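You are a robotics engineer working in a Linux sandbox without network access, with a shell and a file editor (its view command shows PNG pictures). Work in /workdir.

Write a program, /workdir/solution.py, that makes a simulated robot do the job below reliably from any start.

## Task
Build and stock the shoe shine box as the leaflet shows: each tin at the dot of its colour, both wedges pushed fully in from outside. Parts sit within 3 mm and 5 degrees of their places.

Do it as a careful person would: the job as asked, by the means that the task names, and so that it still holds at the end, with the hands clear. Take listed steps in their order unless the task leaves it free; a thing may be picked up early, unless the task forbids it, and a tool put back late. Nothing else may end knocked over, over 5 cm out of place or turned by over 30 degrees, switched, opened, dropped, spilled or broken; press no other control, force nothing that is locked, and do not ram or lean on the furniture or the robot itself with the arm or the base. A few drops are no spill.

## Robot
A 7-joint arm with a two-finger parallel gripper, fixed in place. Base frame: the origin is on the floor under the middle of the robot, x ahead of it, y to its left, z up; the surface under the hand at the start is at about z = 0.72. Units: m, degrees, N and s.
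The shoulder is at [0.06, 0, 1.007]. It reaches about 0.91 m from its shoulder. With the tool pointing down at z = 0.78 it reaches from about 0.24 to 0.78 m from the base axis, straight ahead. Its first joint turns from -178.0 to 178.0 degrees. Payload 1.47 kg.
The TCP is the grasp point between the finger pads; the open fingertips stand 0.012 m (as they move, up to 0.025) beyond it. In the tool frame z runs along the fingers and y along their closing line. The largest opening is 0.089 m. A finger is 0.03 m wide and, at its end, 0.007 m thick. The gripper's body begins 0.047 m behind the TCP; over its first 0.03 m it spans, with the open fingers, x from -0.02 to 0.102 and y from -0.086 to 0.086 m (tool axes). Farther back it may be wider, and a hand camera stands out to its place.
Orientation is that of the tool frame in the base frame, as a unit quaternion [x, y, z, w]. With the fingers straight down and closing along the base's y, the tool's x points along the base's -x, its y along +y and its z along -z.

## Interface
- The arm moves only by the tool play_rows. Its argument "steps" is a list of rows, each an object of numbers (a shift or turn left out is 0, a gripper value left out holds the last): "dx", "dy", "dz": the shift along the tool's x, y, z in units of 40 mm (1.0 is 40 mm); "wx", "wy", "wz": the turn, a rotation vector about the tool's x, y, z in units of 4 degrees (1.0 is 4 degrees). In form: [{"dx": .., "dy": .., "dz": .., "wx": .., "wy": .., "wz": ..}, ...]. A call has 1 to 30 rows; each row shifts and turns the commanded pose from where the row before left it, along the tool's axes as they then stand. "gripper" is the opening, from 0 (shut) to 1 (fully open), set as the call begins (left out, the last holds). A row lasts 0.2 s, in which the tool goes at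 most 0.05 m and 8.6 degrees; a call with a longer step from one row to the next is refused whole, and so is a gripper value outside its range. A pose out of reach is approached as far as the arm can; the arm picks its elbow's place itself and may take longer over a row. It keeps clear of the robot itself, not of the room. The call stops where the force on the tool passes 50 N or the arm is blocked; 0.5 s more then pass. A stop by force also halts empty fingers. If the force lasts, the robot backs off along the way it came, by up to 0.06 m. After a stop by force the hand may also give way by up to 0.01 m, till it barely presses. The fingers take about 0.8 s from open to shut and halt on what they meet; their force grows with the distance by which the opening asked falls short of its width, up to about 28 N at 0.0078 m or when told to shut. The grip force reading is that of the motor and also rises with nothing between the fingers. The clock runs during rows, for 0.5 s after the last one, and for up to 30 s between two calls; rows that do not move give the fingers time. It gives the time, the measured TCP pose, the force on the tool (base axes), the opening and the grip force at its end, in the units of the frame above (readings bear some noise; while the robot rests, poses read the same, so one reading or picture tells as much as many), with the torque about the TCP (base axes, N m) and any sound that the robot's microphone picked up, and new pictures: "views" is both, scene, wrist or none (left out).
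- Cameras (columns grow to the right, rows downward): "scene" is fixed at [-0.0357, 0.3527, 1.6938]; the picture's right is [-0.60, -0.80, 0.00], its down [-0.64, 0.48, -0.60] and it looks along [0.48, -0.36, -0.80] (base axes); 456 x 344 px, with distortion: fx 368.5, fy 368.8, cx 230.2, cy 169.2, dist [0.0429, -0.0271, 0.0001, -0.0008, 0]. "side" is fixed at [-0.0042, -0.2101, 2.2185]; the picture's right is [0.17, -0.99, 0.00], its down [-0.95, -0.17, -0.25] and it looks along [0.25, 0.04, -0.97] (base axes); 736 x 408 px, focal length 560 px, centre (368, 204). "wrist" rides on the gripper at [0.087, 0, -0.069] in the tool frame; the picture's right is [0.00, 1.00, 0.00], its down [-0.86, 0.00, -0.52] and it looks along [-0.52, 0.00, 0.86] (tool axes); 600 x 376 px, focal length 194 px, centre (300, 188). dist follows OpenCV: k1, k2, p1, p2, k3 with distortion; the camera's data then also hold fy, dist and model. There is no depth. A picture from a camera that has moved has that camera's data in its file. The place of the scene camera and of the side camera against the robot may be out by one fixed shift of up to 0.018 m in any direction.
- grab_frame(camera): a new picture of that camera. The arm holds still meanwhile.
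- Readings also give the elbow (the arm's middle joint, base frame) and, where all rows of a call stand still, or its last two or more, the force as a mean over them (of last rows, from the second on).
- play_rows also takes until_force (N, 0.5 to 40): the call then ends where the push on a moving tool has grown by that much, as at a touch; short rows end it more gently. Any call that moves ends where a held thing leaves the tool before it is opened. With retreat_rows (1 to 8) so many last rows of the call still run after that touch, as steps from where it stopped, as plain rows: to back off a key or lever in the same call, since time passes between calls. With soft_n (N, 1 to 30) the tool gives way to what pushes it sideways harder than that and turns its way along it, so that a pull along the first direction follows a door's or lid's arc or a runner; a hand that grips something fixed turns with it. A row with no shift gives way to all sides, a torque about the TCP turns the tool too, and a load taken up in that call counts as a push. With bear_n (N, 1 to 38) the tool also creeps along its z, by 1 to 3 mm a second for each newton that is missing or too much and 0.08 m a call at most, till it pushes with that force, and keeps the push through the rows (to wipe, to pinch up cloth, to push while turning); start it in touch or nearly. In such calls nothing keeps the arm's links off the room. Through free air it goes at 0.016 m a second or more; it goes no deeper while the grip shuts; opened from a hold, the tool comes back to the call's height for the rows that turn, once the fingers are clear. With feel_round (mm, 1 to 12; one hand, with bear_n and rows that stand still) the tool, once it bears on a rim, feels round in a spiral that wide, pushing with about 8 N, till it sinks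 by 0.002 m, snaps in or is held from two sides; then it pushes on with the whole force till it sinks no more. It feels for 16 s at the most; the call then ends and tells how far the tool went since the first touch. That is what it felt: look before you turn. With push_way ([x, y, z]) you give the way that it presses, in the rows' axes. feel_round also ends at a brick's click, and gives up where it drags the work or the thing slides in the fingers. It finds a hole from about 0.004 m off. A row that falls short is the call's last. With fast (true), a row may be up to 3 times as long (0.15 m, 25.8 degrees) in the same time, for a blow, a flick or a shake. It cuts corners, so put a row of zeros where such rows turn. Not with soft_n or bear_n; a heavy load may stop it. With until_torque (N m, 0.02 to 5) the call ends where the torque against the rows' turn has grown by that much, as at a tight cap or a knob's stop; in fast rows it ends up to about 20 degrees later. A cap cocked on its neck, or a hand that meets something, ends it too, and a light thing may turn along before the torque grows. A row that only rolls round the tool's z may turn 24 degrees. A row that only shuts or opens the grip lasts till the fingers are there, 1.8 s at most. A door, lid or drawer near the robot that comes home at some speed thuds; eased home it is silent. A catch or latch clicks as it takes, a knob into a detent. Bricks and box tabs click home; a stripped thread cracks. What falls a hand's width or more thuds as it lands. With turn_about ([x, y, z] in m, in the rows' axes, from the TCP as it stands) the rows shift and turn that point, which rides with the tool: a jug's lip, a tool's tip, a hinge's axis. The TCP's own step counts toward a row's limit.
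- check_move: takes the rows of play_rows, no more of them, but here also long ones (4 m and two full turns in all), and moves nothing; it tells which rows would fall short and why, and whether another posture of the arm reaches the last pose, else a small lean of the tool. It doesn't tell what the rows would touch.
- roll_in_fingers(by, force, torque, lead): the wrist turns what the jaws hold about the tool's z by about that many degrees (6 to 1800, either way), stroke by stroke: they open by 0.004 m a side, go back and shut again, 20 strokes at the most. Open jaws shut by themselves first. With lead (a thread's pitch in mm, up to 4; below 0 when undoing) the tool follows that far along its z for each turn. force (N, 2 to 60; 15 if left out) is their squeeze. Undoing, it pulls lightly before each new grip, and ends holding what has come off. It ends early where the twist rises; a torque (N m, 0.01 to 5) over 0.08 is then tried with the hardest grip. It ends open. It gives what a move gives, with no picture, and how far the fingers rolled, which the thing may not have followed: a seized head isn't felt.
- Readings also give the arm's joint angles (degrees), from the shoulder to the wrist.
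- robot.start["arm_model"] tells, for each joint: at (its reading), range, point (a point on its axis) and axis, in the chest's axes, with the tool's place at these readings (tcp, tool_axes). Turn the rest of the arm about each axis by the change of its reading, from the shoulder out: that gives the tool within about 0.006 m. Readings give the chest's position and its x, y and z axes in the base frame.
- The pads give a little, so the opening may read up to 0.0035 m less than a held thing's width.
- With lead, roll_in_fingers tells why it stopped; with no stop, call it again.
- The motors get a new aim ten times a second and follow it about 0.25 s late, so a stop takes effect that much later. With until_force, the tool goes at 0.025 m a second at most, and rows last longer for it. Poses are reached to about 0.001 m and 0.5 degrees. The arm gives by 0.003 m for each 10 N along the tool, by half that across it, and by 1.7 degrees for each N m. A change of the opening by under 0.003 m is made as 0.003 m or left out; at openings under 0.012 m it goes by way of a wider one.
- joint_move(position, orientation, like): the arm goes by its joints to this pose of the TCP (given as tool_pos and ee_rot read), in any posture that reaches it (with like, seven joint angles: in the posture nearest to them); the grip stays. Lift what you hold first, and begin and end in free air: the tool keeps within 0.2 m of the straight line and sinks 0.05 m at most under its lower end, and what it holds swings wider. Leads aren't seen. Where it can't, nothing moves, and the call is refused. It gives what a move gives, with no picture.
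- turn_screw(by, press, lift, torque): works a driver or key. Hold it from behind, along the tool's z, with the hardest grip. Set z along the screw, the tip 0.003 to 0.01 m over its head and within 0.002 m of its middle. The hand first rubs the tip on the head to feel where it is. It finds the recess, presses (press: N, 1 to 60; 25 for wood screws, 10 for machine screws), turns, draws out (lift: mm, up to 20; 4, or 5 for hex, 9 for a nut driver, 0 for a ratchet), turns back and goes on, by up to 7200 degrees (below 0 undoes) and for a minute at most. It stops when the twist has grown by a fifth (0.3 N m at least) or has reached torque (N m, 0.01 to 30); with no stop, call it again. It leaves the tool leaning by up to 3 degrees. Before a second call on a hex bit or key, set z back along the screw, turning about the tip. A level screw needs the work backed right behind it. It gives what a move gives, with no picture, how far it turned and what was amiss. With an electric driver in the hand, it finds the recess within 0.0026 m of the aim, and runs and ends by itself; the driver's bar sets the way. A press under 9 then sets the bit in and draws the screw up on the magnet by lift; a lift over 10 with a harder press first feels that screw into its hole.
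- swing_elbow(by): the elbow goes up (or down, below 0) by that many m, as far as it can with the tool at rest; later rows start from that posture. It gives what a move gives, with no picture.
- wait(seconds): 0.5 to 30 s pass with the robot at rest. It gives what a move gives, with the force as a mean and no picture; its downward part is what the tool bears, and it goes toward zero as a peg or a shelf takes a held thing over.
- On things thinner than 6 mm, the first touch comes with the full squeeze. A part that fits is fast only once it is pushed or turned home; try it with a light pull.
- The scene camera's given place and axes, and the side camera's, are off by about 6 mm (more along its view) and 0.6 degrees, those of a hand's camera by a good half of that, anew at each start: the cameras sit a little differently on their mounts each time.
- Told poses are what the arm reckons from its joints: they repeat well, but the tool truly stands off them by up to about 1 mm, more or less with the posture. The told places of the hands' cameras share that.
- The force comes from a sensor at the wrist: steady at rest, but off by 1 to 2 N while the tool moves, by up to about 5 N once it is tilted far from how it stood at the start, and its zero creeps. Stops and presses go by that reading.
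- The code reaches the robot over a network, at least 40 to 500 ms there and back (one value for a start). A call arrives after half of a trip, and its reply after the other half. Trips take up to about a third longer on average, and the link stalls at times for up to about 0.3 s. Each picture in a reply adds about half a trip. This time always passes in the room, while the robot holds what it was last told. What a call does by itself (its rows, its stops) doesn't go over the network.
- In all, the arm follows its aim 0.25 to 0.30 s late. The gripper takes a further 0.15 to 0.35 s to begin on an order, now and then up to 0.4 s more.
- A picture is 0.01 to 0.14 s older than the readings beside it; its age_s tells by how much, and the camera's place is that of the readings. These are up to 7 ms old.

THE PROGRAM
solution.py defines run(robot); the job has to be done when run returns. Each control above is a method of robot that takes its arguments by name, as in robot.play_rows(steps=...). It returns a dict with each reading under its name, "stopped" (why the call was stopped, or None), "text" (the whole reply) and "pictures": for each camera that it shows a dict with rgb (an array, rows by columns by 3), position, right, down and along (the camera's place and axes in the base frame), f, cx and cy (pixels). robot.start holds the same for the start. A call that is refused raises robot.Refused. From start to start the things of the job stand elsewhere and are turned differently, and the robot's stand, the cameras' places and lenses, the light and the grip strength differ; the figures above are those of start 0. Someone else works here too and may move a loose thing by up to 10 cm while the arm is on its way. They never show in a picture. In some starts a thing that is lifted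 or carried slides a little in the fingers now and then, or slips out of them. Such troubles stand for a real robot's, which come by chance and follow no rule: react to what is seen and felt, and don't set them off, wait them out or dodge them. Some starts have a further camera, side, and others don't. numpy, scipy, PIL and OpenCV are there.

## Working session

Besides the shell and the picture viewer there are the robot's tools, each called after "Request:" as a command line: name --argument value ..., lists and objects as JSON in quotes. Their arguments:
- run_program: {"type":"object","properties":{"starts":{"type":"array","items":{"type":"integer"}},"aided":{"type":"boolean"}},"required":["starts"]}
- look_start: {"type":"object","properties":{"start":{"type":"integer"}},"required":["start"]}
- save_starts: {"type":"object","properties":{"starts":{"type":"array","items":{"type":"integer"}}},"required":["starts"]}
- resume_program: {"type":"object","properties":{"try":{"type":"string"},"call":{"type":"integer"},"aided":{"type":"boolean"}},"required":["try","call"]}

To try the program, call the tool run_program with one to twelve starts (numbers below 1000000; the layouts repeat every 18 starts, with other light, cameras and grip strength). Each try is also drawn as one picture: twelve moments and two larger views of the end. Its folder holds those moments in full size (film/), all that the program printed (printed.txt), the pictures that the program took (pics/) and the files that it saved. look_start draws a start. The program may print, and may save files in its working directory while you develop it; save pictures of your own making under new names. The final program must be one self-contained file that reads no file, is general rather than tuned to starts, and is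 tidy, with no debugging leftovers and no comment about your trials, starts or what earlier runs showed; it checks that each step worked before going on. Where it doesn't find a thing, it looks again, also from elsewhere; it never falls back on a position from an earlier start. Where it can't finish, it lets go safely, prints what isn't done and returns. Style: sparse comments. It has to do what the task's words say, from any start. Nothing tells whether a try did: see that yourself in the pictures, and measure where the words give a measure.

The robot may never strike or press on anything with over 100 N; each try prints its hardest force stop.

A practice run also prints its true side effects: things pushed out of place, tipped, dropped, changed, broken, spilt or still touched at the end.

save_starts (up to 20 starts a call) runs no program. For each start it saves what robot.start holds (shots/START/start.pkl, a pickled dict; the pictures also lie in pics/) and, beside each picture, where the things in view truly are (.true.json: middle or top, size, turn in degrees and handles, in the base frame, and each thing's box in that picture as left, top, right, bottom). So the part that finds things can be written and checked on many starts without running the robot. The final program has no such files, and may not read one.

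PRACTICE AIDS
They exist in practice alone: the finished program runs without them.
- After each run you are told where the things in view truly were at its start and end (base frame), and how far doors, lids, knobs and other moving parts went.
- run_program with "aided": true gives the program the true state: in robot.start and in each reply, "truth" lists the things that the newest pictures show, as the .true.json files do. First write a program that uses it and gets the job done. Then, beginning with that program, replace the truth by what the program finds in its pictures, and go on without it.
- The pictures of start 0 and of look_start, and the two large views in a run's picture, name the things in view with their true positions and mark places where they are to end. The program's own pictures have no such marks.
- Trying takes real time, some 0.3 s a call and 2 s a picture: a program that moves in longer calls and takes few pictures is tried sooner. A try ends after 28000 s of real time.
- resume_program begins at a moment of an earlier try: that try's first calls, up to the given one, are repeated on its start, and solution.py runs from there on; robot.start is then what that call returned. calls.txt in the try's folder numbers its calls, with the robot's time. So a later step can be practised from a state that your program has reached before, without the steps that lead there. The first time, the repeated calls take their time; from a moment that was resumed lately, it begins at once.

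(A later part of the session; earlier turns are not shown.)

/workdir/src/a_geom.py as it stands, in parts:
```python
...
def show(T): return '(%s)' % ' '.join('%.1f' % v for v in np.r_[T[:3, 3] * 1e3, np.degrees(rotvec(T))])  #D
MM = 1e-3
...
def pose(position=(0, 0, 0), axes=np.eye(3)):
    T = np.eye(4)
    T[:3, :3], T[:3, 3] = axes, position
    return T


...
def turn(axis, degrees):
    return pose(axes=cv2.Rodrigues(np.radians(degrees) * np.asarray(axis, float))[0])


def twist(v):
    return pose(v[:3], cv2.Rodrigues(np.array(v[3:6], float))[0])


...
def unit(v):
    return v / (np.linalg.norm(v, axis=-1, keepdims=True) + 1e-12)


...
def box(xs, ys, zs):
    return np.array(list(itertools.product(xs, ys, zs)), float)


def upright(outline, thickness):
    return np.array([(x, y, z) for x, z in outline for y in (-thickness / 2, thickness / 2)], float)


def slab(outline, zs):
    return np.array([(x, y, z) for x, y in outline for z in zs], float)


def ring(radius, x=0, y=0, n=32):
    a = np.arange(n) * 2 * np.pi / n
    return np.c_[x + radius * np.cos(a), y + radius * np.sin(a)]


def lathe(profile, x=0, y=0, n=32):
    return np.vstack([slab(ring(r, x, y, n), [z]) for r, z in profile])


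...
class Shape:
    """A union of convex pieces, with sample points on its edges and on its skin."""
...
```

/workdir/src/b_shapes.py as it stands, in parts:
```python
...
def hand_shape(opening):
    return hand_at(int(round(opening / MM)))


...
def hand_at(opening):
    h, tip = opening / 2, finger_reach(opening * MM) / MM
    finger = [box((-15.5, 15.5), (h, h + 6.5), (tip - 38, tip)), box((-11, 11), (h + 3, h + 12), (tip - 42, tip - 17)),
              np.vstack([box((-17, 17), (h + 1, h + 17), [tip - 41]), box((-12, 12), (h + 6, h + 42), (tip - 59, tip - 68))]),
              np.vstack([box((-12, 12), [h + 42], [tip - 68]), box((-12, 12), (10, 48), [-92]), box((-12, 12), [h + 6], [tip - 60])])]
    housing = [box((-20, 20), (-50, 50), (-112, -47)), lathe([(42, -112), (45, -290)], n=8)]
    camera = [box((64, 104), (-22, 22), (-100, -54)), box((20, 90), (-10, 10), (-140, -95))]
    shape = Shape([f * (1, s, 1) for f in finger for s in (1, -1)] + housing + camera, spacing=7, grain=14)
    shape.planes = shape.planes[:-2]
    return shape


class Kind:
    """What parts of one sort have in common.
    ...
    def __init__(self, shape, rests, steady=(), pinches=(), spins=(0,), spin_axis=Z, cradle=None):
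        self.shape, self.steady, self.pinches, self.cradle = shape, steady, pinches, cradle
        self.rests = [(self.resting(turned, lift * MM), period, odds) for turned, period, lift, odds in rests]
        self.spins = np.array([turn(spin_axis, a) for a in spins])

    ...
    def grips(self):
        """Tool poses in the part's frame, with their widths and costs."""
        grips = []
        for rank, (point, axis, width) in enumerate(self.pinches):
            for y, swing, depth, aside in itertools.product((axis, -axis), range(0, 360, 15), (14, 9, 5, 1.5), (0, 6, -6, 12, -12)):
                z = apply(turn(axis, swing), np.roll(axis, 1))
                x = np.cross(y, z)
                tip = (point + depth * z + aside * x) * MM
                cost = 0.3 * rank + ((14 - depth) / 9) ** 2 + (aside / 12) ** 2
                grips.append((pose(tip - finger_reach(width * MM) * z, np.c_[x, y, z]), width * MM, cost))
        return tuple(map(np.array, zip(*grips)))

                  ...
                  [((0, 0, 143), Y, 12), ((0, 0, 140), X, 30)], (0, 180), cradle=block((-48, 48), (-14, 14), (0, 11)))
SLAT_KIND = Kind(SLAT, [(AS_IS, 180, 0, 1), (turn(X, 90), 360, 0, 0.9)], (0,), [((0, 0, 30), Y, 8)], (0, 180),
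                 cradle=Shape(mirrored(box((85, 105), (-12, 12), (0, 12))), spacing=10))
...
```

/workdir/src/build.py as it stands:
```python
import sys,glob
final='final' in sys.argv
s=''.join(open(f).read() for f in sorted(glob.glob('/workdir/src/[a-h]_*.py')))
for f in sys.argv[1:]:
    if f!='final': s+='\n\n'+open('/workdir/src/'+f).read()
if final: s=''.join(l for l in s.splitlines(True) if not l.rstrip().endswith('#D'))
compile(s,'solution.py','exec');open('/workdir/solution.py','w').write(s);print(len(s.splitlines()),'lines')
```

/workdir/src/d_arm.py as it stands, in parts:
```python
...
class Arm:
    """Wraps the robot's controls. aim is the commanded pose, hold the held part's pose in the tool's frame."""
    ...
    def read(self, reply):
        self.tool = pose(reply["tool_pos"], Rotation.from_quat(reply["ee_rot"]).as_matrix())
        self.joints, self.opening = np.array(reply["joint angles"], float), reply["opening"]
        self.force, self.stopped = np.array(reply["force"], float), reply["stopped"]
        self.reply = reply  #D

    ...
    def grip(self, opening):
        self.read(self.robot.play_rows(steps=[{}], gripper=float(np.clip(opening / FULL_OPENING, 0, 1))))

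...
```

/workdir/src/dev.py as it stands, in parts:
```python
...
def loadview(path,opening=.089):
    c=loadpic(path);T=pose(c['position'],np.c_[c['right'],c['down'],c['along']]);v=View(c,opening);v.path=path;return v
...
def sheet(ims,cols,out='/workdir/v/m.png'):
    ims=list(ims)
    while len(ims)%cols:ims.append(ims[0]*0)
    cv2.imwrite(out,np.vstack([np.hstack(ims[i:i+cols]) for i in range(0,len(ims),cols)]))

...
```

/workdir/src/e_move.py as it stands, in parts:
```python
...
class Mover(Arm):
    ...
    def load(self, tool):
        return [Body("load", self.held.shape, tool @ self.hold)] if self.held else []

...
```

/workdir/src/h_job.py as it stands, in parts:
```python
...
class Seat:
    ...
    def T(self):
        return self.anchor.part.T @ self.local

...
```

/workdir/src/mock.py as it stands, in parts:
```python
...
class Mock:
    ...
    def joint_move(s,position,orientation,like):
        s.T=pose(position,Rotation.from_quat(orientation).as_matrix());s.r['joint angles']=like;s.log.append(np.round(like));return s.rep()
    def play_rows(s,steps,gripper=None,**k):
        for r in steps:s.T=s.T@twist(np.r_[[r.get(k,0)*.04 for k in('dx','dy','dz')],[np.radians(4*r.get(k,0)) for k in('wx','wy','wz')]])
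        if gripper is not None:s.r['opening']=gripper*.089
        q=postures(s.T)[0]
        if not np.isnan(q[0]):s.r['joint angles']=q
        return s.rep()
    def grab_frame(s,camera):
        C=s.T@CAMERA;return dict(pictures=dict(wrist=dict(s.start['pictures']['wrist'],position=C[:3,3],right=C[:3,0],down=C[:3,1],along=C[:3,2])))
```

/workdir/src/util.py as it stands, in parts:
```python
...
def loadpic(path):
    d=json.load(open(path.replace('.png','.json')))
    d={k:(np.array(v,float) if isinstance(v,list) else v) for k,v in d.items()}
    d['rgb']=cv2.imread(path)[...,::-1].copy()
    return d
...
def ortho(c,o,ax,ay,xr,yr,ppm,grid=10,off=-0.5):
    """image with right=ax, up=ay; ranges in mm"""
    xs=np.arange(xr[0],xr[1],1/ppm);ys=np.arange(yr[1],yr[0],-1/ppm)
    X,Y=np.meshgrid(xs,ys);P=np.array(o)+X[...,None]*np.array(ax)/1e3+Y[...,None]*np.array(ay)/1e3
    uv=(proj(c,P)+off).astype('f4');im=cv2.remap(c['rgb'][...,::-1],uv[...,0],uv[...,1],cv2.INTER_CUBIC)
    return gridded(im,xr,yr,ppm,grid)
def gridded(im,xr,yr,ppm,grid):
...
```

Request:
run_program --starts '[0]'

```text
start 0: the program ran to its end; ended at 668 s after 379 calls; force stops 4, the hardest at 50 N; side effects: none; picture: runs/009_start0/film.png
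truly, at the start (base frame, m): pine end panel middle [0.525, 0.19, 0.807], turned -90.0 degrees; dark side slat middle [0.44, 0.13, 0.748], turned 0.0 degrees; dark wedge middle [0.274, 0.248, 0.739], turned -21.0 degrees; black buffing brush middle [0.325, -0.435, 0.746], turned -94.0 degrees; white cream bottle middle [0.508, -0.424, 0.768], turned 59.0 degrees; pine end panel middle [0.525, -0.33, 0.807], turned -90.0 degrees; dark side slat middle [0.44, -0.27, 0.748], turned 0.0 degrees; dark wedge middle [0.315, -0.338, 0.739], turned -90.0 degrees; beige buffing brush middle [0.395, -0.435, 0.746], turned -86.0 degrees; white cream bottle middle [0.479, -0.517, 0.768], turned 143.0 degrees; black polish tin middle [0.475, 0.265, 0.757], turned 179.0 degrees; brown polish tin middle [0.565, 0.265, 0.757], turned 179.0 degrees; red polish tin middle [0.475, 0.325, 0.757], turned 179.0 degrees; blue polish tin middle [0.565, 0.325, 0.757], turned 179.0 degrees; round polish dauber middle [0.565, -0.43, 0.777], turned -90.0 degrees; pine top bar middle [0.582, -0.07, 0.748], turned -90.0 degrees
truly, at the end (base frame, m): pine end panel middle [0.435, 0.067, 0.815], turned -90.0 degrees; dark side slat middle [0.44, 0.13, 0.748], turned 0.0 degrees; dark wedge middle [0.273, 0.248, 0.739], turned -21.0 degrees; black buffing brush middle [0.402, 0.0, 0.754], turned 90.0 degrees; white cream bottle middle [0.471, -0.126, 0.776], turned 91.0 degrees; pine end panel middle [0.435, -0.209, 0.815], turned -90.0 degrees; dark side slat middle [0.44, -0.27, 0.748], turned 0.0 degrees; dark wedge middle [0.315, -0.338, 0.739], turned -90.0 degrees; beige buffing brush middle [0.401, -0.107, 0.754], turned -90.0 degrees; white cream bottle middle [0.471, -0.173,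 0.776], turned 129.0 degrees; black polish tin middle [0.468, 0.033, 0.765], turned 0.0 degrees; brown polish tin middle [0.467, -0.004, 0.765], turned 0.0 degrees; red polish tin middle [0.468, -0.04, 0.765], turned -180.0 degrees; blue polish tin middle [0.467, -0.078, 0.765], turned 0.0 degrees; round polish dauber middle [0.405, -0.18, 0.785], turned -75.0 degrees; pine top bar middle [0.582, -0.07, 0.748], turned -90.0 degrees
t 0 t 551.1
  confirm 0.78 (0.8 -0.1 -0.1 -0.0 0.2 -0.2)
  confirm 0.83 (0.2 0.3 -0.1 0.1 -0.1 0.3)
  gripped 0.0122 [0.6 0.6 0.4]
  gauge 0.68 (-0.7 0.3 -0.5 0.1 -0.7 0.0) 0.58 (0.2 0.2 0.0 0.0 -0.1 0.0) 
  anchor 0.92 (0.0 -0.2 0.1 0.0 0.0 -0.0)
  gauge 0.63 (-7.5 -0.2 6.0 -0.1 4.1 0.1) 0.63 (-7.6 -0.3 6.0 -0.1 4.1 0.1) SLID
  anchor 0.91 (-0.4 -0.1 0.0 0.0 -0.0 -0.0)
  insert (-0.3 -0.6 16.2 0.0 0.2 -0.2) (-0.8 0.4 -1.8 0.1 0.4 -0.2) left -1.7 [0.5 0.1 0.3] True
  seated 0.72 (0.2 -0.2 -0.3 0.1 -0.4 -0.1)
plan slat [0, 1] 2.46 effort 0 2
take slat grip (-0.0 0.0 40.8 0.0 180.0 0.0) tilt 0 t 576.7
Trying again: a move was the force on the tool passed its limit at 50 N (the readings are from after the stop); the commanded pose is now the measured one.
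plan slat [0, 1] 2.46 effort 0 2
take slat grip (-0.0 0.0 40.8 0.0 180.0 0.0) tilt 0 t 587.5
  confirm 0.85 (0.4 -0.1 -0.0 0.0 -0.3 0.1)
Trying again: the hand met something on its way.
plan slat [0, 1] 2.46 effort 0 2
take slat grip (-0.0 0.0 40.8 180.0 -0.0 0.0) tilt 0 t 598.3
  confirm 0.86 (-0.2 0.0 -0.1 0.0 -0.0 0.0)
Trying again: the hand met something on its way.
plan slat [0, 1] 2.48 effort 0 2
take slat grip (-0.0 0.0 40.8 0.0 180.0 0.0) tilt 0 t 609.1
Trying again: a move was the force on the tool passed its limit at 50 N (the readings are from after the stop); the commanded pose is now the measured one.
plan slat [0, 1] 2.48 effort 0 2
take slat grip (-0.0 0.0 40.8 0.0 180.0 0.0) tilt 0 t 617.9
  confirm 0.86 (-0.1 0.2 -0.1 0.0 -0.1 -0.0)
Trying again: the hand met something on its way.
plan slat [0, 1] 2.45 effort 0 2
take slat grip (-0.0 0.0 40.8 0.0 180.0 0.0) tilt 0 t 628.6
Trying again: a move was the force on the tool passed its limit at 50 N (the readings are from after the stop); the commanded pose is now the measured one.
plan slat [0, 1] 2.45 effort 0 2
take slat grip (-0.0 0.0 40.8 0.0 180.0 0.0) tilt 0 t 637.5
Trying again: a move was the force on the tool passed its limit at 50 N (the readings are from after the stop); the commanded pose is now the measured one.
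plan slat [0, 1] 2.45 effort 0 2
take slat grip (-0.0 0.0 40.8 0.0 180.0 0.0) tilt 0 t 646.2
  confirm 0.85 (-0.4 0.2 -0.1 0.0 -0.0 0.0)
Trying again: the hand met something on its way.
plan slat [0, 1] 2.43 effort 0 2
take slat grip (-0.0 0.0 40.8 0.0 180.0 0.0) tilt 0 t 657.1
  confirm 0.86 (-0.1 -0.0 -0.1 0.1 -0.0 0.0)
Trying again: the hand met something on its way.
Stopped: the slat could not be fitted.
time 668.0 cpu 98
```

```bash
cd /workdir; cut -c1-170 runs/009_start0/printed.txt | grep -v '^plan\|gripped' | head -112 | sed 's/-0\.0/0/g; s/0\.0 /0 /g'; ls runs/009_start0/film
```

```text
plate [0.97, 0.63, 0.54, 0.47, 0.38, 0.3, 0.32, 0.33]
calibrated True 4.703368822461806 (435.9 -69.6 751.0 0 -0.3 0.1) (0 -5.3 -0.3 -0.1 0.2 0.2)
dots [[0.12 0.34 0.04 0.  ]
 [0.   0.47 0.01 0.  ]
 [0.   0.   0.89 0.  ]
 [0.   0.   0.   0.96]]
found [('top bar', 0.72), ('slat', 0.8), ('slat', 0.67), ('end panel', 0.68), ('end panel', 0.63), ('footrest', 0.91), ('bowl', 0.68), ('red brush', 0.59), ('beige brush'
take black tin grip (-5.5 0 23.5 173.9 0 46.6) tilt 0 t 54.2
  confirm 0.81 (-0.5 0.3 0 -0.1 0 0.4)
  confirm 0.87 (0.5 -0.3 0 -0.1 0 0.2)
  gauge 0.46 (0.2 -0.1 0 0 -0.1 0) 0.46 (0 0 0 0 0 0) 
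  anchor 0.95 (-0.1 0 -0.4 0 0 0.0)
  gauge 0.38 (-1.4 0 0.9 0 0 0) 0.38 (-1.4 0 0.9 0 0 0) SLID
  anchor 0.87 (-0.1 -0.4 0.1 0 0 0.0)
  insert (0.4 -0.7 16.8 0.1 -0.1 -0.2) (-0.5 -0.1 -0.2 0.1 -0.1 -0.2) left -0.2 [-0.2  0.1 -0.4] True
  seated 0.68 (1.1 0.4 -0.6 0.3 0 -0.1)
take brown tin grip (0 0 -12.6 0 0 -90.0) tilt 0 t 107.6
  confirm 0.36 (0.2 0.1 0 0.1 0 -0.1)
  confirm 0.22 (-0.1 -0.1 0 -0.1 0 -0.2)
Trying again: the brown tin is not where it was.
sought brown tin 0.8021724623653561 (130.8 334.6 6.1 -0.5 0.1 0.1)
take brown tin grip (-2.8 0 24.6 178.5 0 23.5) tilt 1 t 134.5
  confirm 0.69 (0 -0.2 0 0.1 0 0.1)
  confirm 0.73 (0 0.1 0.1 0.2 0 0.0)
  gauge 0.54 (-0.8 0 -0.8 0 -0.1 0) 0.37 (0 0 0 0 0 0.0) 
  anchor 0.95 (0.4 0.1 -0.1 0 0 0.0)
  gauge 0.72 (0.5 -0.1 -3.2 0 0 0) 0.72 (0.5 -0.1 -3.2 0 0 0) SLID
  anchor 0.89 (-0.5 -0.1 0 0 0 0)
  insert (-0.3 0.6 17.3 0.2 0 0.0) (-0.3 0.4 16.9 0.1 0 0.0) left 16.9 [ 0.3  0.  -0.7] True
  insert (0 0.5 17.2 0.1 -0.1 0.0) (0.5 0.3 3.7 0.1 -0.1 0.0) left 3.8 [0.1 0.  0.3] True
  feel (0.9 -1.7 3.5 0.6 -0.4 0.5) [-0.2  1.   0.5]  stopped in row 3: it sank and bears again, or is held from two sides; the commanded pose is now the measured one 173.
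  insert (0.6 -0.4 16.9 0.3 -0.1 0.0) (0.7 -0.4 3.6 0.3 -0.1 0.0) left 3.6 [ 0.1 -0.2  0.6] True
  feel (0.1 1.4 3.2 -0.3 -1.6 0.3) [ 2.9 -2.4  7.8]  None 192.8
  insert (-4.2 1.0 11.8 -0.3 0.2 0.3) (-2.9 1.2 7.5 -0.2 0 0.1) left 7.5 [ 0.8 -0.7  1.2] True
  feel (1.9 -1.1 3.4 0.5 1.0 0.4) [0.4 0.7 0.4]  stopped in row 3: it sank and bears again, or is held from two sides; the commanded pose is now the measured one 203.3
  insert (-0.2 -0.7 16.0 -0.1 0.3 -0.2) (0.7 -0.6 3.3 -0.1 0.2 -0.2) left 3.3 [ 0.3  0.4 -0.1] True
  feel (1.0 -0.8 3.1 0.3 -0.3 1.7) [0.4 4.4 5.1]  None 223.2
  insert (-1.2 -1.2 13.7 -0.1 0.2 0.4) (-0.1 -1.2 3.4 -0.1 0.3 0.4) left 3.4 [0.8 2.7 0.2] True
  feel (0.6 0.3 2.9 -0.5 0.5 0.6) [6.5 1.2 5.3]  None 243.1
  seated 0.81 (-0.8 0.3 -0.3 0.4 0 -0.2)
take red tin grip (-2.8 0 24.6 178.5 0 23.5) tilt 0 t 247.5
  confirm 0.76 (0 -0.6 0 -0.1 0 0.9)
  confirm 0.82 (0.2 -0.1 0 -0.3 0 0.0)
  gauge 0.46 (-0.6 0 0.9 0 -0.1 0.0) 0.49 (0 0 0 0 0 0.0) 
  anchor 0.96 (0.6 0.9 0 0 0 0.1)
  gauge 0.55 (-2.2 0.2 1.4 0 0 0.1) 0.54 (-2.2 0.3 1.4 0 0 0.1) SLID
  anchor 0.85 (-0.2 -0.1 0.1 0 0 0.0)
  insert (-0.5 -0.1 16.8 0.1 0.1 -0.2) (-1.2 -0.1 -0.3 0.1 0.2 -0.2) left -0.4 [-0.1  0.3 -0.6] True
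  seated 0.76 (0.6 0.4 -0.8 -0.5 0 -0.8)
take blue tin grip (-5.5 0 23.5 173.9 0 46.6) tilt 0 t 284.6
  confirm 0.8 (0.6 -0.1 0 -0.2 0 -0.3)
  confirm 0.67 (-0.1 -0.2 0 -0.1 0 0.6)
  gauge 0.72 (-1.7 0.1 1.2 0 -0.1 0.0) 0.71 (-1.7 0.1 1.2 0 -0.1 0.0) SLID
  anchor 0.95 (0 -0.1 -0.2 0 0 0.0)
  gauge 0.74 (-2.4 0.2 1.5 0 0.1 0.0) 0.72 (-2.4 0.2 1.5 0 0.1 0.1) SLID
  anchor 0.82 (0.1 0 0.1 0 0 0)
  insert (0.5 0.2 17.2 -0.1 -0.2 0.0) (1.0 0.1 11.7 -0.1 -0.2 0.0) left 11.7 [0.6 0.7 0. ] True
  insert (0.2 0.1 17.0 -0.1 -0.2 0.0) (0.8 0 11.7 -0.1 -0.2 0.0) left 11.7 [ 0.2  0.7 -0.2] True
  feel (-2.9 -0.8 -2.1 -0.2 0.3 -0.1) [ 0.6  0.3 -0.6]  stopped in row 3: it sank and bears again, or is held from two sides; the commanded pose is now the measured one 3
  seated 0.74 (0.4 -0.3 -1.5 -0.3 0 -0.2)
take black brush grip (0 0 42.5 0 180 0.0) tilt 4 t 326.0
  confirm 0.76 (0.5 0.5 0.1 0 -0.7 -0.3)
  confirm 0.77 (0.4 0.4 -0.2 -0.1 -0.3 0.1)
  gauge 0.64 (-0.3 -0.1 -0.5 0 0.9 -0.1) 0.59 (0 0 0.1 0 0.1 0) 
  anchor 0.78 (0.3 0 0.2 0 0 0)
  gauge 0.63 (-0.3 0.1 -1.0 0 0.7 0.0) 0.6 (0 0 -0.2 0 -0.1 0.0) 
  anchor 0.78 (0 0 0.1 0 0 0.0)
  insert (0.1 0.7 16.5 0.2 0 -0.2) (0.5 0.1 11.8 0.2 -0.1 -0.2) left 11.8 [ 0.4  0.6 -0.1] True
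  insert (0.1 0.3 17.5 0.2 0 -0.2) (0.2 -0.4 11.5 0.2 -0.1 -0.2) left 11.5 [0.5 0.6 0.3] True
  feel (-0.2 -0.1 4.1 -0.1 -1.6 -0.2) [0.  0.7 0.8]  stopped in row 3: it sank and bears again, or is held from two sides; the commanded pose is now the measured one 360.
  insert (0 -0.2 16.9 0.1 0.2 -0.1) (-0.2 -0.8 5.0 0.1 0.2 -0.1) left 5.0 [ 0.6  0.8 -0.5] True
  feel (-5.6 -1.5 -2.8 0.2 4.9 -0.5) [0.  0.9 0.3]  stopped in row 3: it sank and bears again, or is held from two sides; the commanded pose is now the measured one 376.5
  seated 0.67 (-2.6 -1.5 -0.4 0.5 0.5 -0.4)
take beige brush grip (0 0 42.5 180 0 0.0) tilt 2 t 380.3
  confirm 0.87 (0.2 0.4 0 0.1 -0.4 0.3)
  confirm 0.91 (0.4 0.4 -0.2 0.2 0 -0.1)
  gauge 0.77 (-0.1 -0.1 -0.4 0 0.5 -0.1) 0.75 (-0.1 -0.2 -0.1 0 0.1 -0.1) 
  anchor 0.96 (0.3 -0.8 0.3 0 0 -0.1)
  gauge 0.8 (-0.1 0 -0.1 0 0.3 -0.1) 0.79 (-0.1 -0.1 0 0 0.1 0) 
  anchor 0.92 (-0.5 -0.1 0 0 0 0)
  insert (-0.8 0.8 16.8 0.1 0.3 0.2) (0 0.1 -0.2 0.1 0.3 0.2) left -0.2 [ 0.5  0.8 -0.5] True
  seated 0.79 (1.0 -1.0 -1.7 0.4 -1.6 0.8)
take bottle grip (0 0 57.7 0 180 0.0) tilt 0 t 413.4
  confirm 0.94 (0.4 -0.3 0 0 -0.1 0.0)
  confirm 0.93 (0.1 0 0 0 0 0.1)
  gauge 0.6 (-1.0 0 0.2 0 0.5 0) 0.56 (-0.2 0 -0.2 0 0 0) 
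  anchor 0.94 (0.4 -0.4 -0.4 0 0 0)
  gauge 0.59 (-0.2 0 -0.2 0 0.1 0) 0.58 (-0.1 0 -0.1 0 0.1 0) 
  anchor 0.85 (-0.3 0 -0.1 0 0 0)
  insert (0.1 0.5 16.6 0 0 -0.2) (-0.7 0.2 12.1 0 0 -0.2) left 12.1 [ 0.6  0.8 -0.6] True
  insert (-0.4 0.1 16.4 0 0 -0.2) (-0.6 -0.1 11.4 0 0 -0.2) left 11.4 [ 0.5  0.6 -0.6] True
  feel (-2.2 -0.9 -0.1 0.3 -1.3 0.8) [-0.6  1.1  1.2]  stopped in row 3: it sank and bears again, or is held from two sides; the commanded pose is now the measured one 45
  seated 0.92 (-1.1 -0.3 -0.7 0 0.4 0)
take bottle grip (0 0 57.7 180 0 0.0) tilt 0 t 455.8
  confirm 0.95 (-0.7 0.8 0 0.4 0 0.1)
  confirm 0.92 (-0.2 0 0 0.1 0 0)
  gauge 0.59 (-0.4 -0.1 0 -0.1 0.1 0) 0.58 (-0.2 -0.1 -0.2 -0.1 0 0) 
  anchor 0.87 (-1.5 -0.1 0 0 0 0)
  gauge 0.6 (-0.3 0 0.1 -0.1 0.1 0.0) 0.6 (-0.1 0 0 0 0 0.0) 
  anchor 0.91 (-0.2 0.3 0.2 0 0 0)
  insert (0.2 -0.3 17.7 -0.1 0.3 0.0) (0 0 -0.2 -0.1 0.3 0.0) left -0.2 [0.3 0.9 0.8] True
  seated 0.86 (0.5 0.7 -1.0 0.7 0.2 0.0)
take dauber grip (0 0 89.0 0 180 0.0) tilt 0 t 488.5
  confirm 0.85 (0.8 -0.6 0 -0.1 -0.1 0.1)
  confirm 0.89 (0.1 0.1 0 0 0 0)
  gauge 0.74 (1.2 0.2 -2.0 -0.2 -1.0 0) 0.75 (1.2 0.3 -2.0 -0.3 -1.0 0) SLID
  anchor 0.97 (0.3 0 0.1 0 0 0.0)
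  gauge 0.4 (-1.2 -0.1 1.4 0 0.3 0) 0.41 (-1.2 -0.1 1.4 0 0.3 0) SLID
  anchor 0.97 (0 -0.2 0.1 0 0 0.0)
  insert (0.1 -0.9 17.8 -0.3 -0.1 -0.2) (0 -0.1 12.3 -0.3 0 -0.2) left 12.3 [ 0.4  0.9 -0.1] True
  insert (0.2 -0.2 17.6 -0.3 -0.1 -0.2) (0 -0.6 -1.2 -0.3 -0.1 -0.2) left -1.2 [0.2 1.  0.9] True
  seated 0.66 (0.6 0.3 -0.2 0.1 0.1 0)
00_0s.png
01_26s.png
02_51s.png
03_95s.png
04_119s.png
05_157s.png
06_223s.png
07_290s.png
08_360s.png
09_452s.png
10_561s.png
11_668s.png
```

View /workdir/runs/009_start0/film.png

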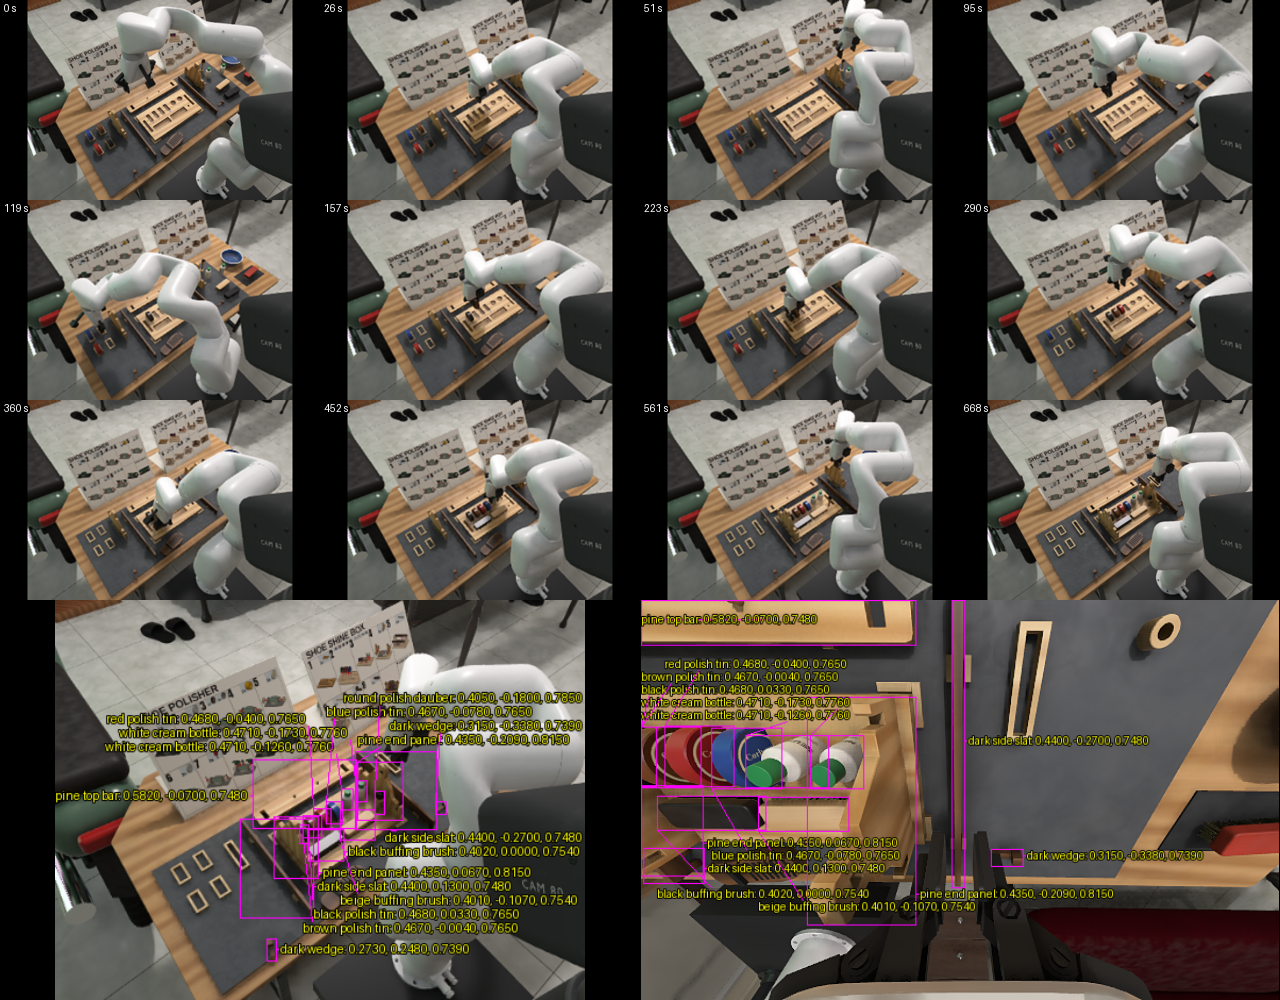

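```bash
cd /workdir; export OMP_NUM_THREADS=1 OPENBLAS_NUM_THREADS=1; tail -62 runs/009_start0/calls.txt | head -24 | cut -c1-260; ls runs/009_start0/pics | grep png | tail -16 | tr '\n' ' '; python - <<'E'
exec(open('/workdir/src/dev.py').read())
fs=sorted(glob.glob('runs/009_start0/pics/*wrist.png'))
for f in fs[-7:]: print(f[-13:],show(loadview(f).hand.T))
print(np.load('v/e1.npy')*1e3, [show(t) for t in pickle.load(open('v/cal.pkl','rb'))[0]])
for f in fs[1:6]: print(f[-13:],show(loadview(f).hand.T))
a=cv2.imread('runs/009_start0/film/11_668s.png');print(a.shape)
E
```

```text
318 554.0 s play_rows
319 554.2 s grab_frame
320 555.8 s play_rows
321 555.9 s grab_frame
322 558.4 s play_rows
323 559.9 s play_rows
324 561.3 s play_rows
325 563.2 s play_rows
326 564.9 s joint_move
327 565.0 s grab_frame
328 566.1 s play_rows
329 569.4 s play_rows
330 569.5 s grab_frame
331 570.7 s play_rows
332 572.8 s play_rows
333 574.0 s play_rows
334 575.7 s play_rows
335 576.7 s play_rows
336 576.8 s grab_frame
337 583.7 s joint_move
338 585.1 s joint_move
339 586.4 s play_rows
340 587.5 s play_rows
341 593.5 s joint_move
335_wrist.png 338_wrist.png 340_wrist.png 347_wrist.png 350_wrist.png 356_wrist.png 359_wrist.png 361_wrist.png 368_wrist.png 371_wrist.png 377_wrist.png 385_wrist.png 391_wrist.png 401_wrist.png 413_wrist.png 420_wrist.png 371_wrist.png (434.2 -208.2 907.9 -179.9 -0.2 -0.4)
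377_wrist.png (444.4 -208.4 954.2 -179.6 -0.0 5.8)
385_wrist.png (443.3 -270.9 853.4 -179.0 -0.7 -1.0)
391_wrist.png (442.3 -271.1 852.6 -179.2 -0.8 -0.9)
401_wrist.png (443.2 -270.9 852.9 -179.0 -0.4 -0.8)
413_wrist.png (443.2 -271.3 852.6 -179.2 -0.3 -0.5)
420_wrist.png (443.7 -271.5 852.3 -179.1 -0.6 -0.7)
[ -0.009  -5.062  -1.154  -2.808   3.457   5.021 751.967] ['(435.2 -70.2 751.6 0.0 0.1 -0.0)', '(-0.4 -1.8 4.3 0.0 -0.2 -0.1)']
003_wrist.png (471.0 89.9 1086.7 -175.9 -19.1 -23.0)
006_wrist.png (439.3 -46.7 931.1 -103.4 147.2 -0.1)
008_wrist.png (414.0 -54.1 931.6 -169.1 61.1 -0.5)
011_wrist.png (414.4 -84.3 931.5 -168.8 -62.1 -0.1)
013_wrist.png (440.2 -90.8 931.6 -103.1 -147.5 -0.0)
(400, 640, 3)
```

```bash
cd /workdir; cat > src/x_hand.py <<'E'
def run(robot):
    a=Arm(robot)
    def go(T):
        r=robot.joint_move(position=T[:3,3].tolist(),orientation=Rotation.from_matrix(T[:3,:3]).as_quat().tolist());a.read(r);a.aim=T
    cam=np.array([-0.0042,-0.2101,2.2185]);d=unit(np.array([.25,.04,-.97]))
    z=unit(np.array([.97,0,.25]));x=-unit(d-z*(d@z));y=np.cross(z,x)
    p=cam+.55*d+.08*z
    go(pose((.5,0,1.3),np.c_[x,y,z]));go(pose(p,np.c_[x,y,z]))
    for flip in (180,90):
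        go(pose(p,np.c_[x,y,z])@turn(Z,flip))
        for w in ((0,.017,.035,.059,.089) if flip==180 else (.089,)):
            a.grip(w);r=robot.play_rows(steps=[{}]*2);r=robot.grab_frame(camera='side');print(w,show(a.tool),a.joints)
E
python src/build.py x_hand.py
```

```text
1401 lines
```

Request:
run_program --starts '[0]'

```text
start 0: the program ran to its end; ended at 30 s after 22 calls; force stops 0; side effects: none; picture: runs/010_start0/film.png
truly, at the start (base frame, m): pine end panel middle [0.525, 0.19, 0.807], turned -90.0 degrees; dark side slat middle [0.44, 0.13, 0.748], turned 0.0 degrees; dark wedge middle [0.274, 0.248, 0.739], turned -21.0 degrees; black buffing brush middle [0.325, -0.435, 0.746], turned -94.0 degrees; white cream bottle middle [0.508, -0.424, 0.768], turned 59.0 degrees; pine end panel middle [0.525, -0.33, 0.807], turned -90.0 degrees; dark side slat middle [0.44, -0.27, 0.748], turned 0.0 degrees; dark wedge middle [0.315, -0.338, 0.739], turned -90.0 degrees; beige buffing brush middle [0.395, -0.435, 0.746], turned -86.0 degrees; white cream bottle middle [0.479, -0.517, 0.768], turned 143.0 degrees; black polish tin middle [0.475, 0.265, 0.757], turned 179.0 degrees; brown polish tin middle [0.565, 0.265, 0.757], turned 179.0 degrees; red polish tin middle [0.475, 0.325, 0.757], turned 179.0 degrees; blue polish tin middle [0.565, 0.325, 0.757], turned 179.0 degrees; round polish dauber middle [0.565, -0.43, 0.777], turned -90.0 degrees; pine top bar middle [0.582, -0.07, 0.748], turned -90.0 degrees
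truly, at the end (base frame, m): pine end panel middle [0.525, 0.19, 0.807], turned -90.0 degrees; dark side slat middle [0.44, 0.13, 0.748], turned 0.0 degrees; dark wedge middle [0.274, 0.248, 0.739], turned -21.0 degrees; black buffing brush middle [0.325, -0.435, 0.746], turned -94.0 degrees; white cream bottle middle [0.508, -0.424, 0.768], turned 59.0 degrees; pine end panel middle [0.525, -0.33, 0.807], turned -90.0 degrees; dark side slat middle [0.44, -0.27, 0.748], turned 0.0 degrees; beige buffing brush middle [0.395, -0.435, 0.746], turned -86.0 degrees; white cream bottle middle [0.479, -0.517, 0.768], turned 143.0 degrees; black polish tin middle [0.475, 0.265, 0.757], turned 179.0 degrees; brown polish tin middle [0.565, 0.265, 0.757], turned 179.0 degrees; red polish tin middle [0.475, 0.325, 0.757], turned 179.0 degrees; blue polish tin middle [0.565, 0.325, 0.757], turned 179.0 degrees; round polish dauber middle [0.565, -0.43, 0.777], turned -90.0 degrees; pine top bar middle [0.582, -0.07, 0.748], turned -90.0 degrees; dark foot rest middle [0.289, 0.028, 0.742], turned -80.0 degrees
0 (210.3 -188.1 1706.2 1.6 75.6 1.7) [-90.5 -19.7 -12.8  65.6 105.9  91.6 138.1]
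0.017 (210.3 -188.1 1706.2 1.6 75.6 1.7) [-90.5 -19.7 -12.8  65.6 105.9  91.6 138.1]
0.035 (210.2 -188.1 1706.2 1.6 75.6 1.7) [-90.5 -19.7 -12.8  65.6 105.9  91.6 138.1]
0.059 (210.3 -188.1 1706.2 1.6 75.6 1.7) [-90.5 -19.7 -12.8  65.6 105.9  91.6 138.1]
0.089 (210.3 -188.1 1706.2 1.6 75.6 1.7) [-90.5 -19.7 -12.8  65.6 105.9  91.6 138.1]
0.089 (210.6 -188.2 1706.5 -57.0 59.6 -73.7) [-104.   -18.7   -6.8   65.5  112.7   95.8   49.6]
```

```bash
cd /workdir; cat > src/t10.py <<'E'
exec(open('/workdir/src/dev.py').read())
from util import ortho,proj,gridded
fs=sorted(glob.glob('runs/010_start0/pics/*side.png'))[1:]
T=pose(np.array([210.3,-188.1,1706.2])*MM)@twist(np.r_[0,0,0,np.radians([1.6,75.6,1.7])])
T2=pose(np.array([210.6,-188.2,1706.5])*MM)@twist(np.r_[0,0,0,np.radians([-57,59.6,-73.7])])
ims=[];off=np.array([0,float(sys.argv[1]),float(sys.argv[2])])*MM if len(sys.argv)>1 else np.zeros(3)
for f,w in zip(fs,(0,.017,.035,.059,.089,-1)):
    if w in(0,.035,.059) and len(sys.argv)<4:continue
    c=loadpic(f);c['position']=c['position']+T[:3,:3]@off;t=T if w>=0 else T2;ax=t[:3,1] if w>=0 else t[:3,0]
    xr=(-100,110);yr=(-190,35);k=3
    im=ortho(c,t[:3,3],ax,t[:3,2],xr,yr,k,grid=0);im=(255*(im/255)**.6).astype('u1');im=gridded(im,xr,yr,k,20)
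    for p in hand_shape(abs(w) if w>0 else (.089 if w<0 else 0)).pieces:
        q=p[:,[1 if w>=0 else 0,2]]*1e3;q=np.c_[(q[:,0]-xr[0])*k,(yr[1]-q[:,1])*k].astype('i4')
        cv2.polylines(im,[cv2.convexHull(q)],True,(255,0,255),1)
    ims.append(im)
sheet(ims,3)
E
python src/t10.py
```

```text
(no output)
```

View /workdir/v/m.png

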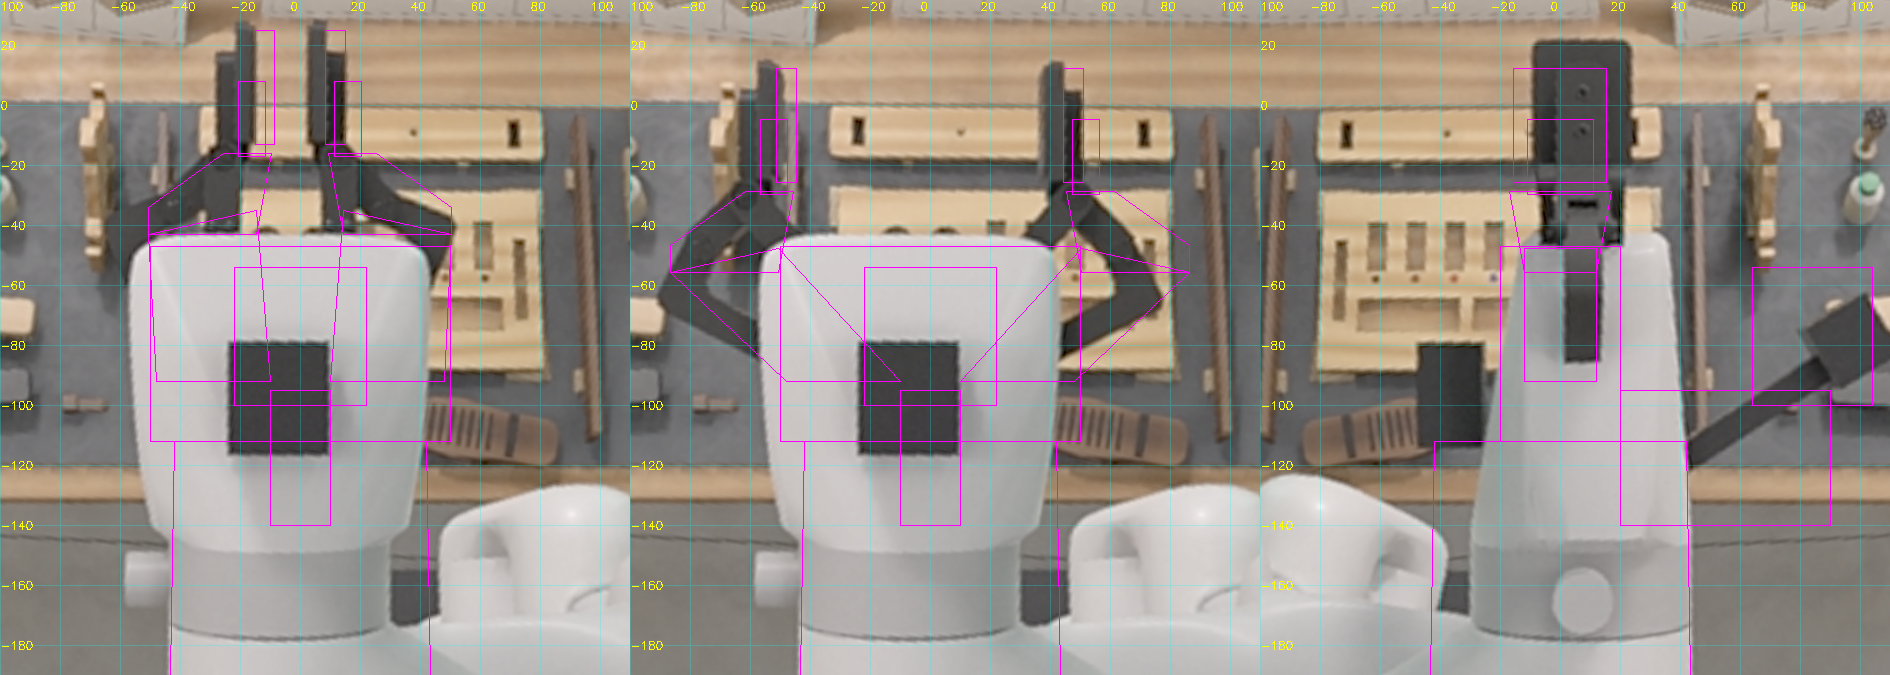

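```bash
cd /workdir; python - <<'E'
p='/workdir/src/b_shapes.py';s=open(p).read()
i=s.index('    finger = [box((-15.5');j=s.index('    return shape\n\n\nclass Kind')
s=s[:i]+'''    lean = np.arcsin((h - 9) / 55) + 0.33
    knuckle = np.vstack([ring(7, 35 + 51 * np.sin(lean), 51 * np.cos(lean) - 91, 8), [(h + 16, tip - 42), (46, -93), (h + 8, tip - 60)]])
    finger = [box((-15.5, 15.5), (h, h + 6.5), (tip - 38, tip)), box((-11, 11), (h + 3, h + 13), (tip - 42, tip - 11)),
              np.vstack([box((-16, 16), (h + 1, h + 18), [tip - 41]), box((-14, 14), (h + 4, h + 24), [tip - 62])]),
              slab(knuckle, (-8, 8))[:, [2, 0, 1]]]
    housing = [np.vstack([box((-20, 20), (-49, 49), [-47]), box((-36, 36), (-49, 49), [-135])]),
               box((-56, -25), (-17, 17), (-119, -81)), lathe([(53, -150), (53, -172), (45, -290)], n=10)]
    camera = [box((70, 106), (-22, 22), (-102, -56)), np.vstack([box([30], (-8, 8), (-128, -115)), box([80], (-8, 8), (-100, -85))])]
    shape = Shape([f * (1, s, 1) for f in finger for s in (1, -1)] + housing + camera, spacing=6, grain=12)
    shape.planes = shape.planes[:-2]
'''+s[j:]
open(p,'w').write(s)
p='/workdir/src/t10.py';s=open(p).read()
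s=s.replace("xr=(-100,110);yr=(-190,35);k=3","xr=(-65,125) if w<0 else (-95,95);yr=(-130,35);k=3").replace("t[:3,3],ax","t[:3,3]+(t[:3,0]*.0075+t[:3,2]*.003 if w<0 else t[:3,1]*-.0065+t[:3,2]*.002),ax")
open(p,'w').write(s)
E
python src/t10.py 0 0 all
```

```text
(no output)
```

View /workdir/v/m.png

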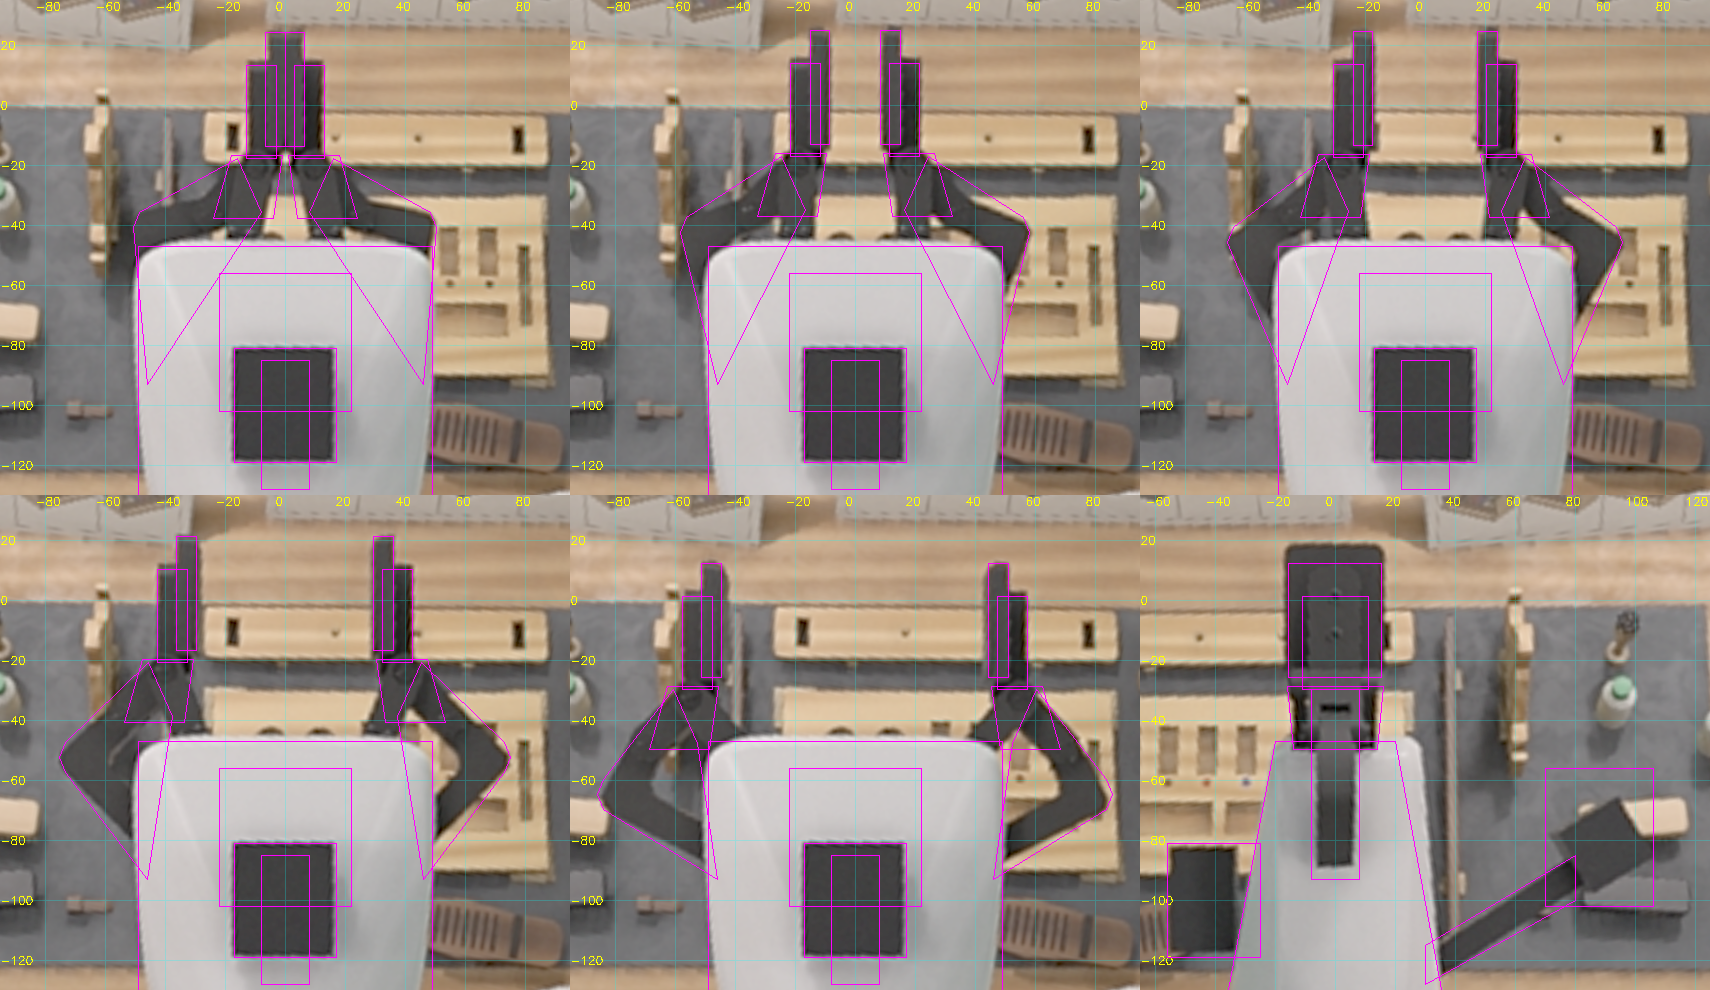

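```bash
cd /workdir; python - <<'E'
p='/workdir/src/b_shapes.py';s=open(p).read()
s=s.replace("box((-20, 20), (-49, 49), [-47]), box((-36, 36), (-49, 49), [-135])","box((-20, 24), (-50, 50), [-47]), box((-36, 36), (-50, 50), [-135])")
s=s.replace("camera = [box((70, 106), (-22, 22), (-102, -56)),","camera = [upright([(71, -77), (94, -62), (109, -85), (86, -100)], 44),")
s=s.replace("[((0, 0, 30), Y, 8)], (0, 180),","[((x, 0, 30), Y, 8) for x in (0, 56)], (0, 180),")
s=s.replace('''            for y, swing, depth, aside in itertools.product((axis, -axis), range(0, 360, 15), (14, 9, 5, 1.5), (0, 6, -6, 12, -12)):''','''            swings = [180] if axis is self.spin_axis and len(self.spins) > 2 else range(0, 360, 15)
            for y, swing, depth, aside in itertools.product((axis, -axis), swings, (14, 9, 5, 1.5), (0, 6, -6, 12, -12)):''')
s=s.replace("        self.spins = np.array([turn(spin_axis, a) for a in spins])","        self.spin_axis, self.spins = spin_axis, np.array([turn(spin_axis, a) for a in spins])")
open(p,'w').write(s)
E
grep -n "gripped\|^take" runs/009_start0/printed.txt | tail -14 | head -6 | cut -c1-100; python - <<'E'
exec(open('/workdir/src/dev.py').read())
fs=sorted(glob.glob('runs/009_start0/pics/*wrist.png'))
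print([(f[-13:-10],int(loadview(f).hand.T[2,3]*1e3)) for f in fs[15:]])
E
```

```text
124:  gripped 0.0213 [0.3 0.7 0.2]
133:take end panel grip (-0.0 0.0 153.9 180.0 -0.0 0.0) tilt 0 t 522.2
136:  gripped 0.0122 [0.5 0.9 0.3]
144:take end panel grip (-0.0 0.0 153.9 0.0 180.0 0.0) tilt 0 t 551.1
147:  gripped 0.0122 [0.6 0.6 0.4]
155:take slat grip (-0.0 0.0 40.8 0.0 180.0 0.0) tilt 0 t 576.7
[('046', 931), ('053', 846), ('055', 820), ('065', 871), ('069', 806), ('076', 849), ('082', 840), ('085', 809), ('092', 923), ('094', 923), ('096', 923), ('100', 846), ('102', 821), ('111', 873), ('115', 807), ('142', 844), ('148', 845), ('150', 821), ('159', 873), ('162', 807), ('168', 850), ('174', 846), ('176', 820), ('185', 872), ('188', 806), ('198', 848), ('202', 847), ('204', 811), ('213', 863), ('216', 797), ('230', 846), ('236', 845), ('238', 811), ('245', 862), ('248', 797), ('254', 844), ('259', 845), ('261', 825), ('270', 878), ('273', 812), ('283', 854), ('288', 846), ('290', 826), ('299', 878), ('302', 812), ('308', 854), ('313', 876), ('315', 856), ('324', 910), ('327', 842), ('335', 884), ('338', 943), ('340', 922), ('347', 975), ('350', 909), ('356', 950), ('359', 941), ('361', 921), ('368', 974), ('371', 907), ('377', 954), ('385', 853), ('391', 852), ('401', 852), ('413', 852), ('420', 852)]
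```

```bash
cd /workdir; python - <<'E'
import cv2,numpy as np
ims=[]
for k in ('065','069','115','188','324','327','368','371'):
    im=cv2.imread(f'runs/009_start0/pics/{k}_wrist.png')[60:376,190:410]
    ims.append(cv2.resize((255*(im/255)**.7).astype('u1'),None,fx=2,fy=2,interpolation=cv2.INTER_CUBIC))
cv2.imwrite('v/m.png',np.vstack([np.hstack(ims[:4]),np.hstack(ims[4:])]))
E
```

```text
(no output)
```

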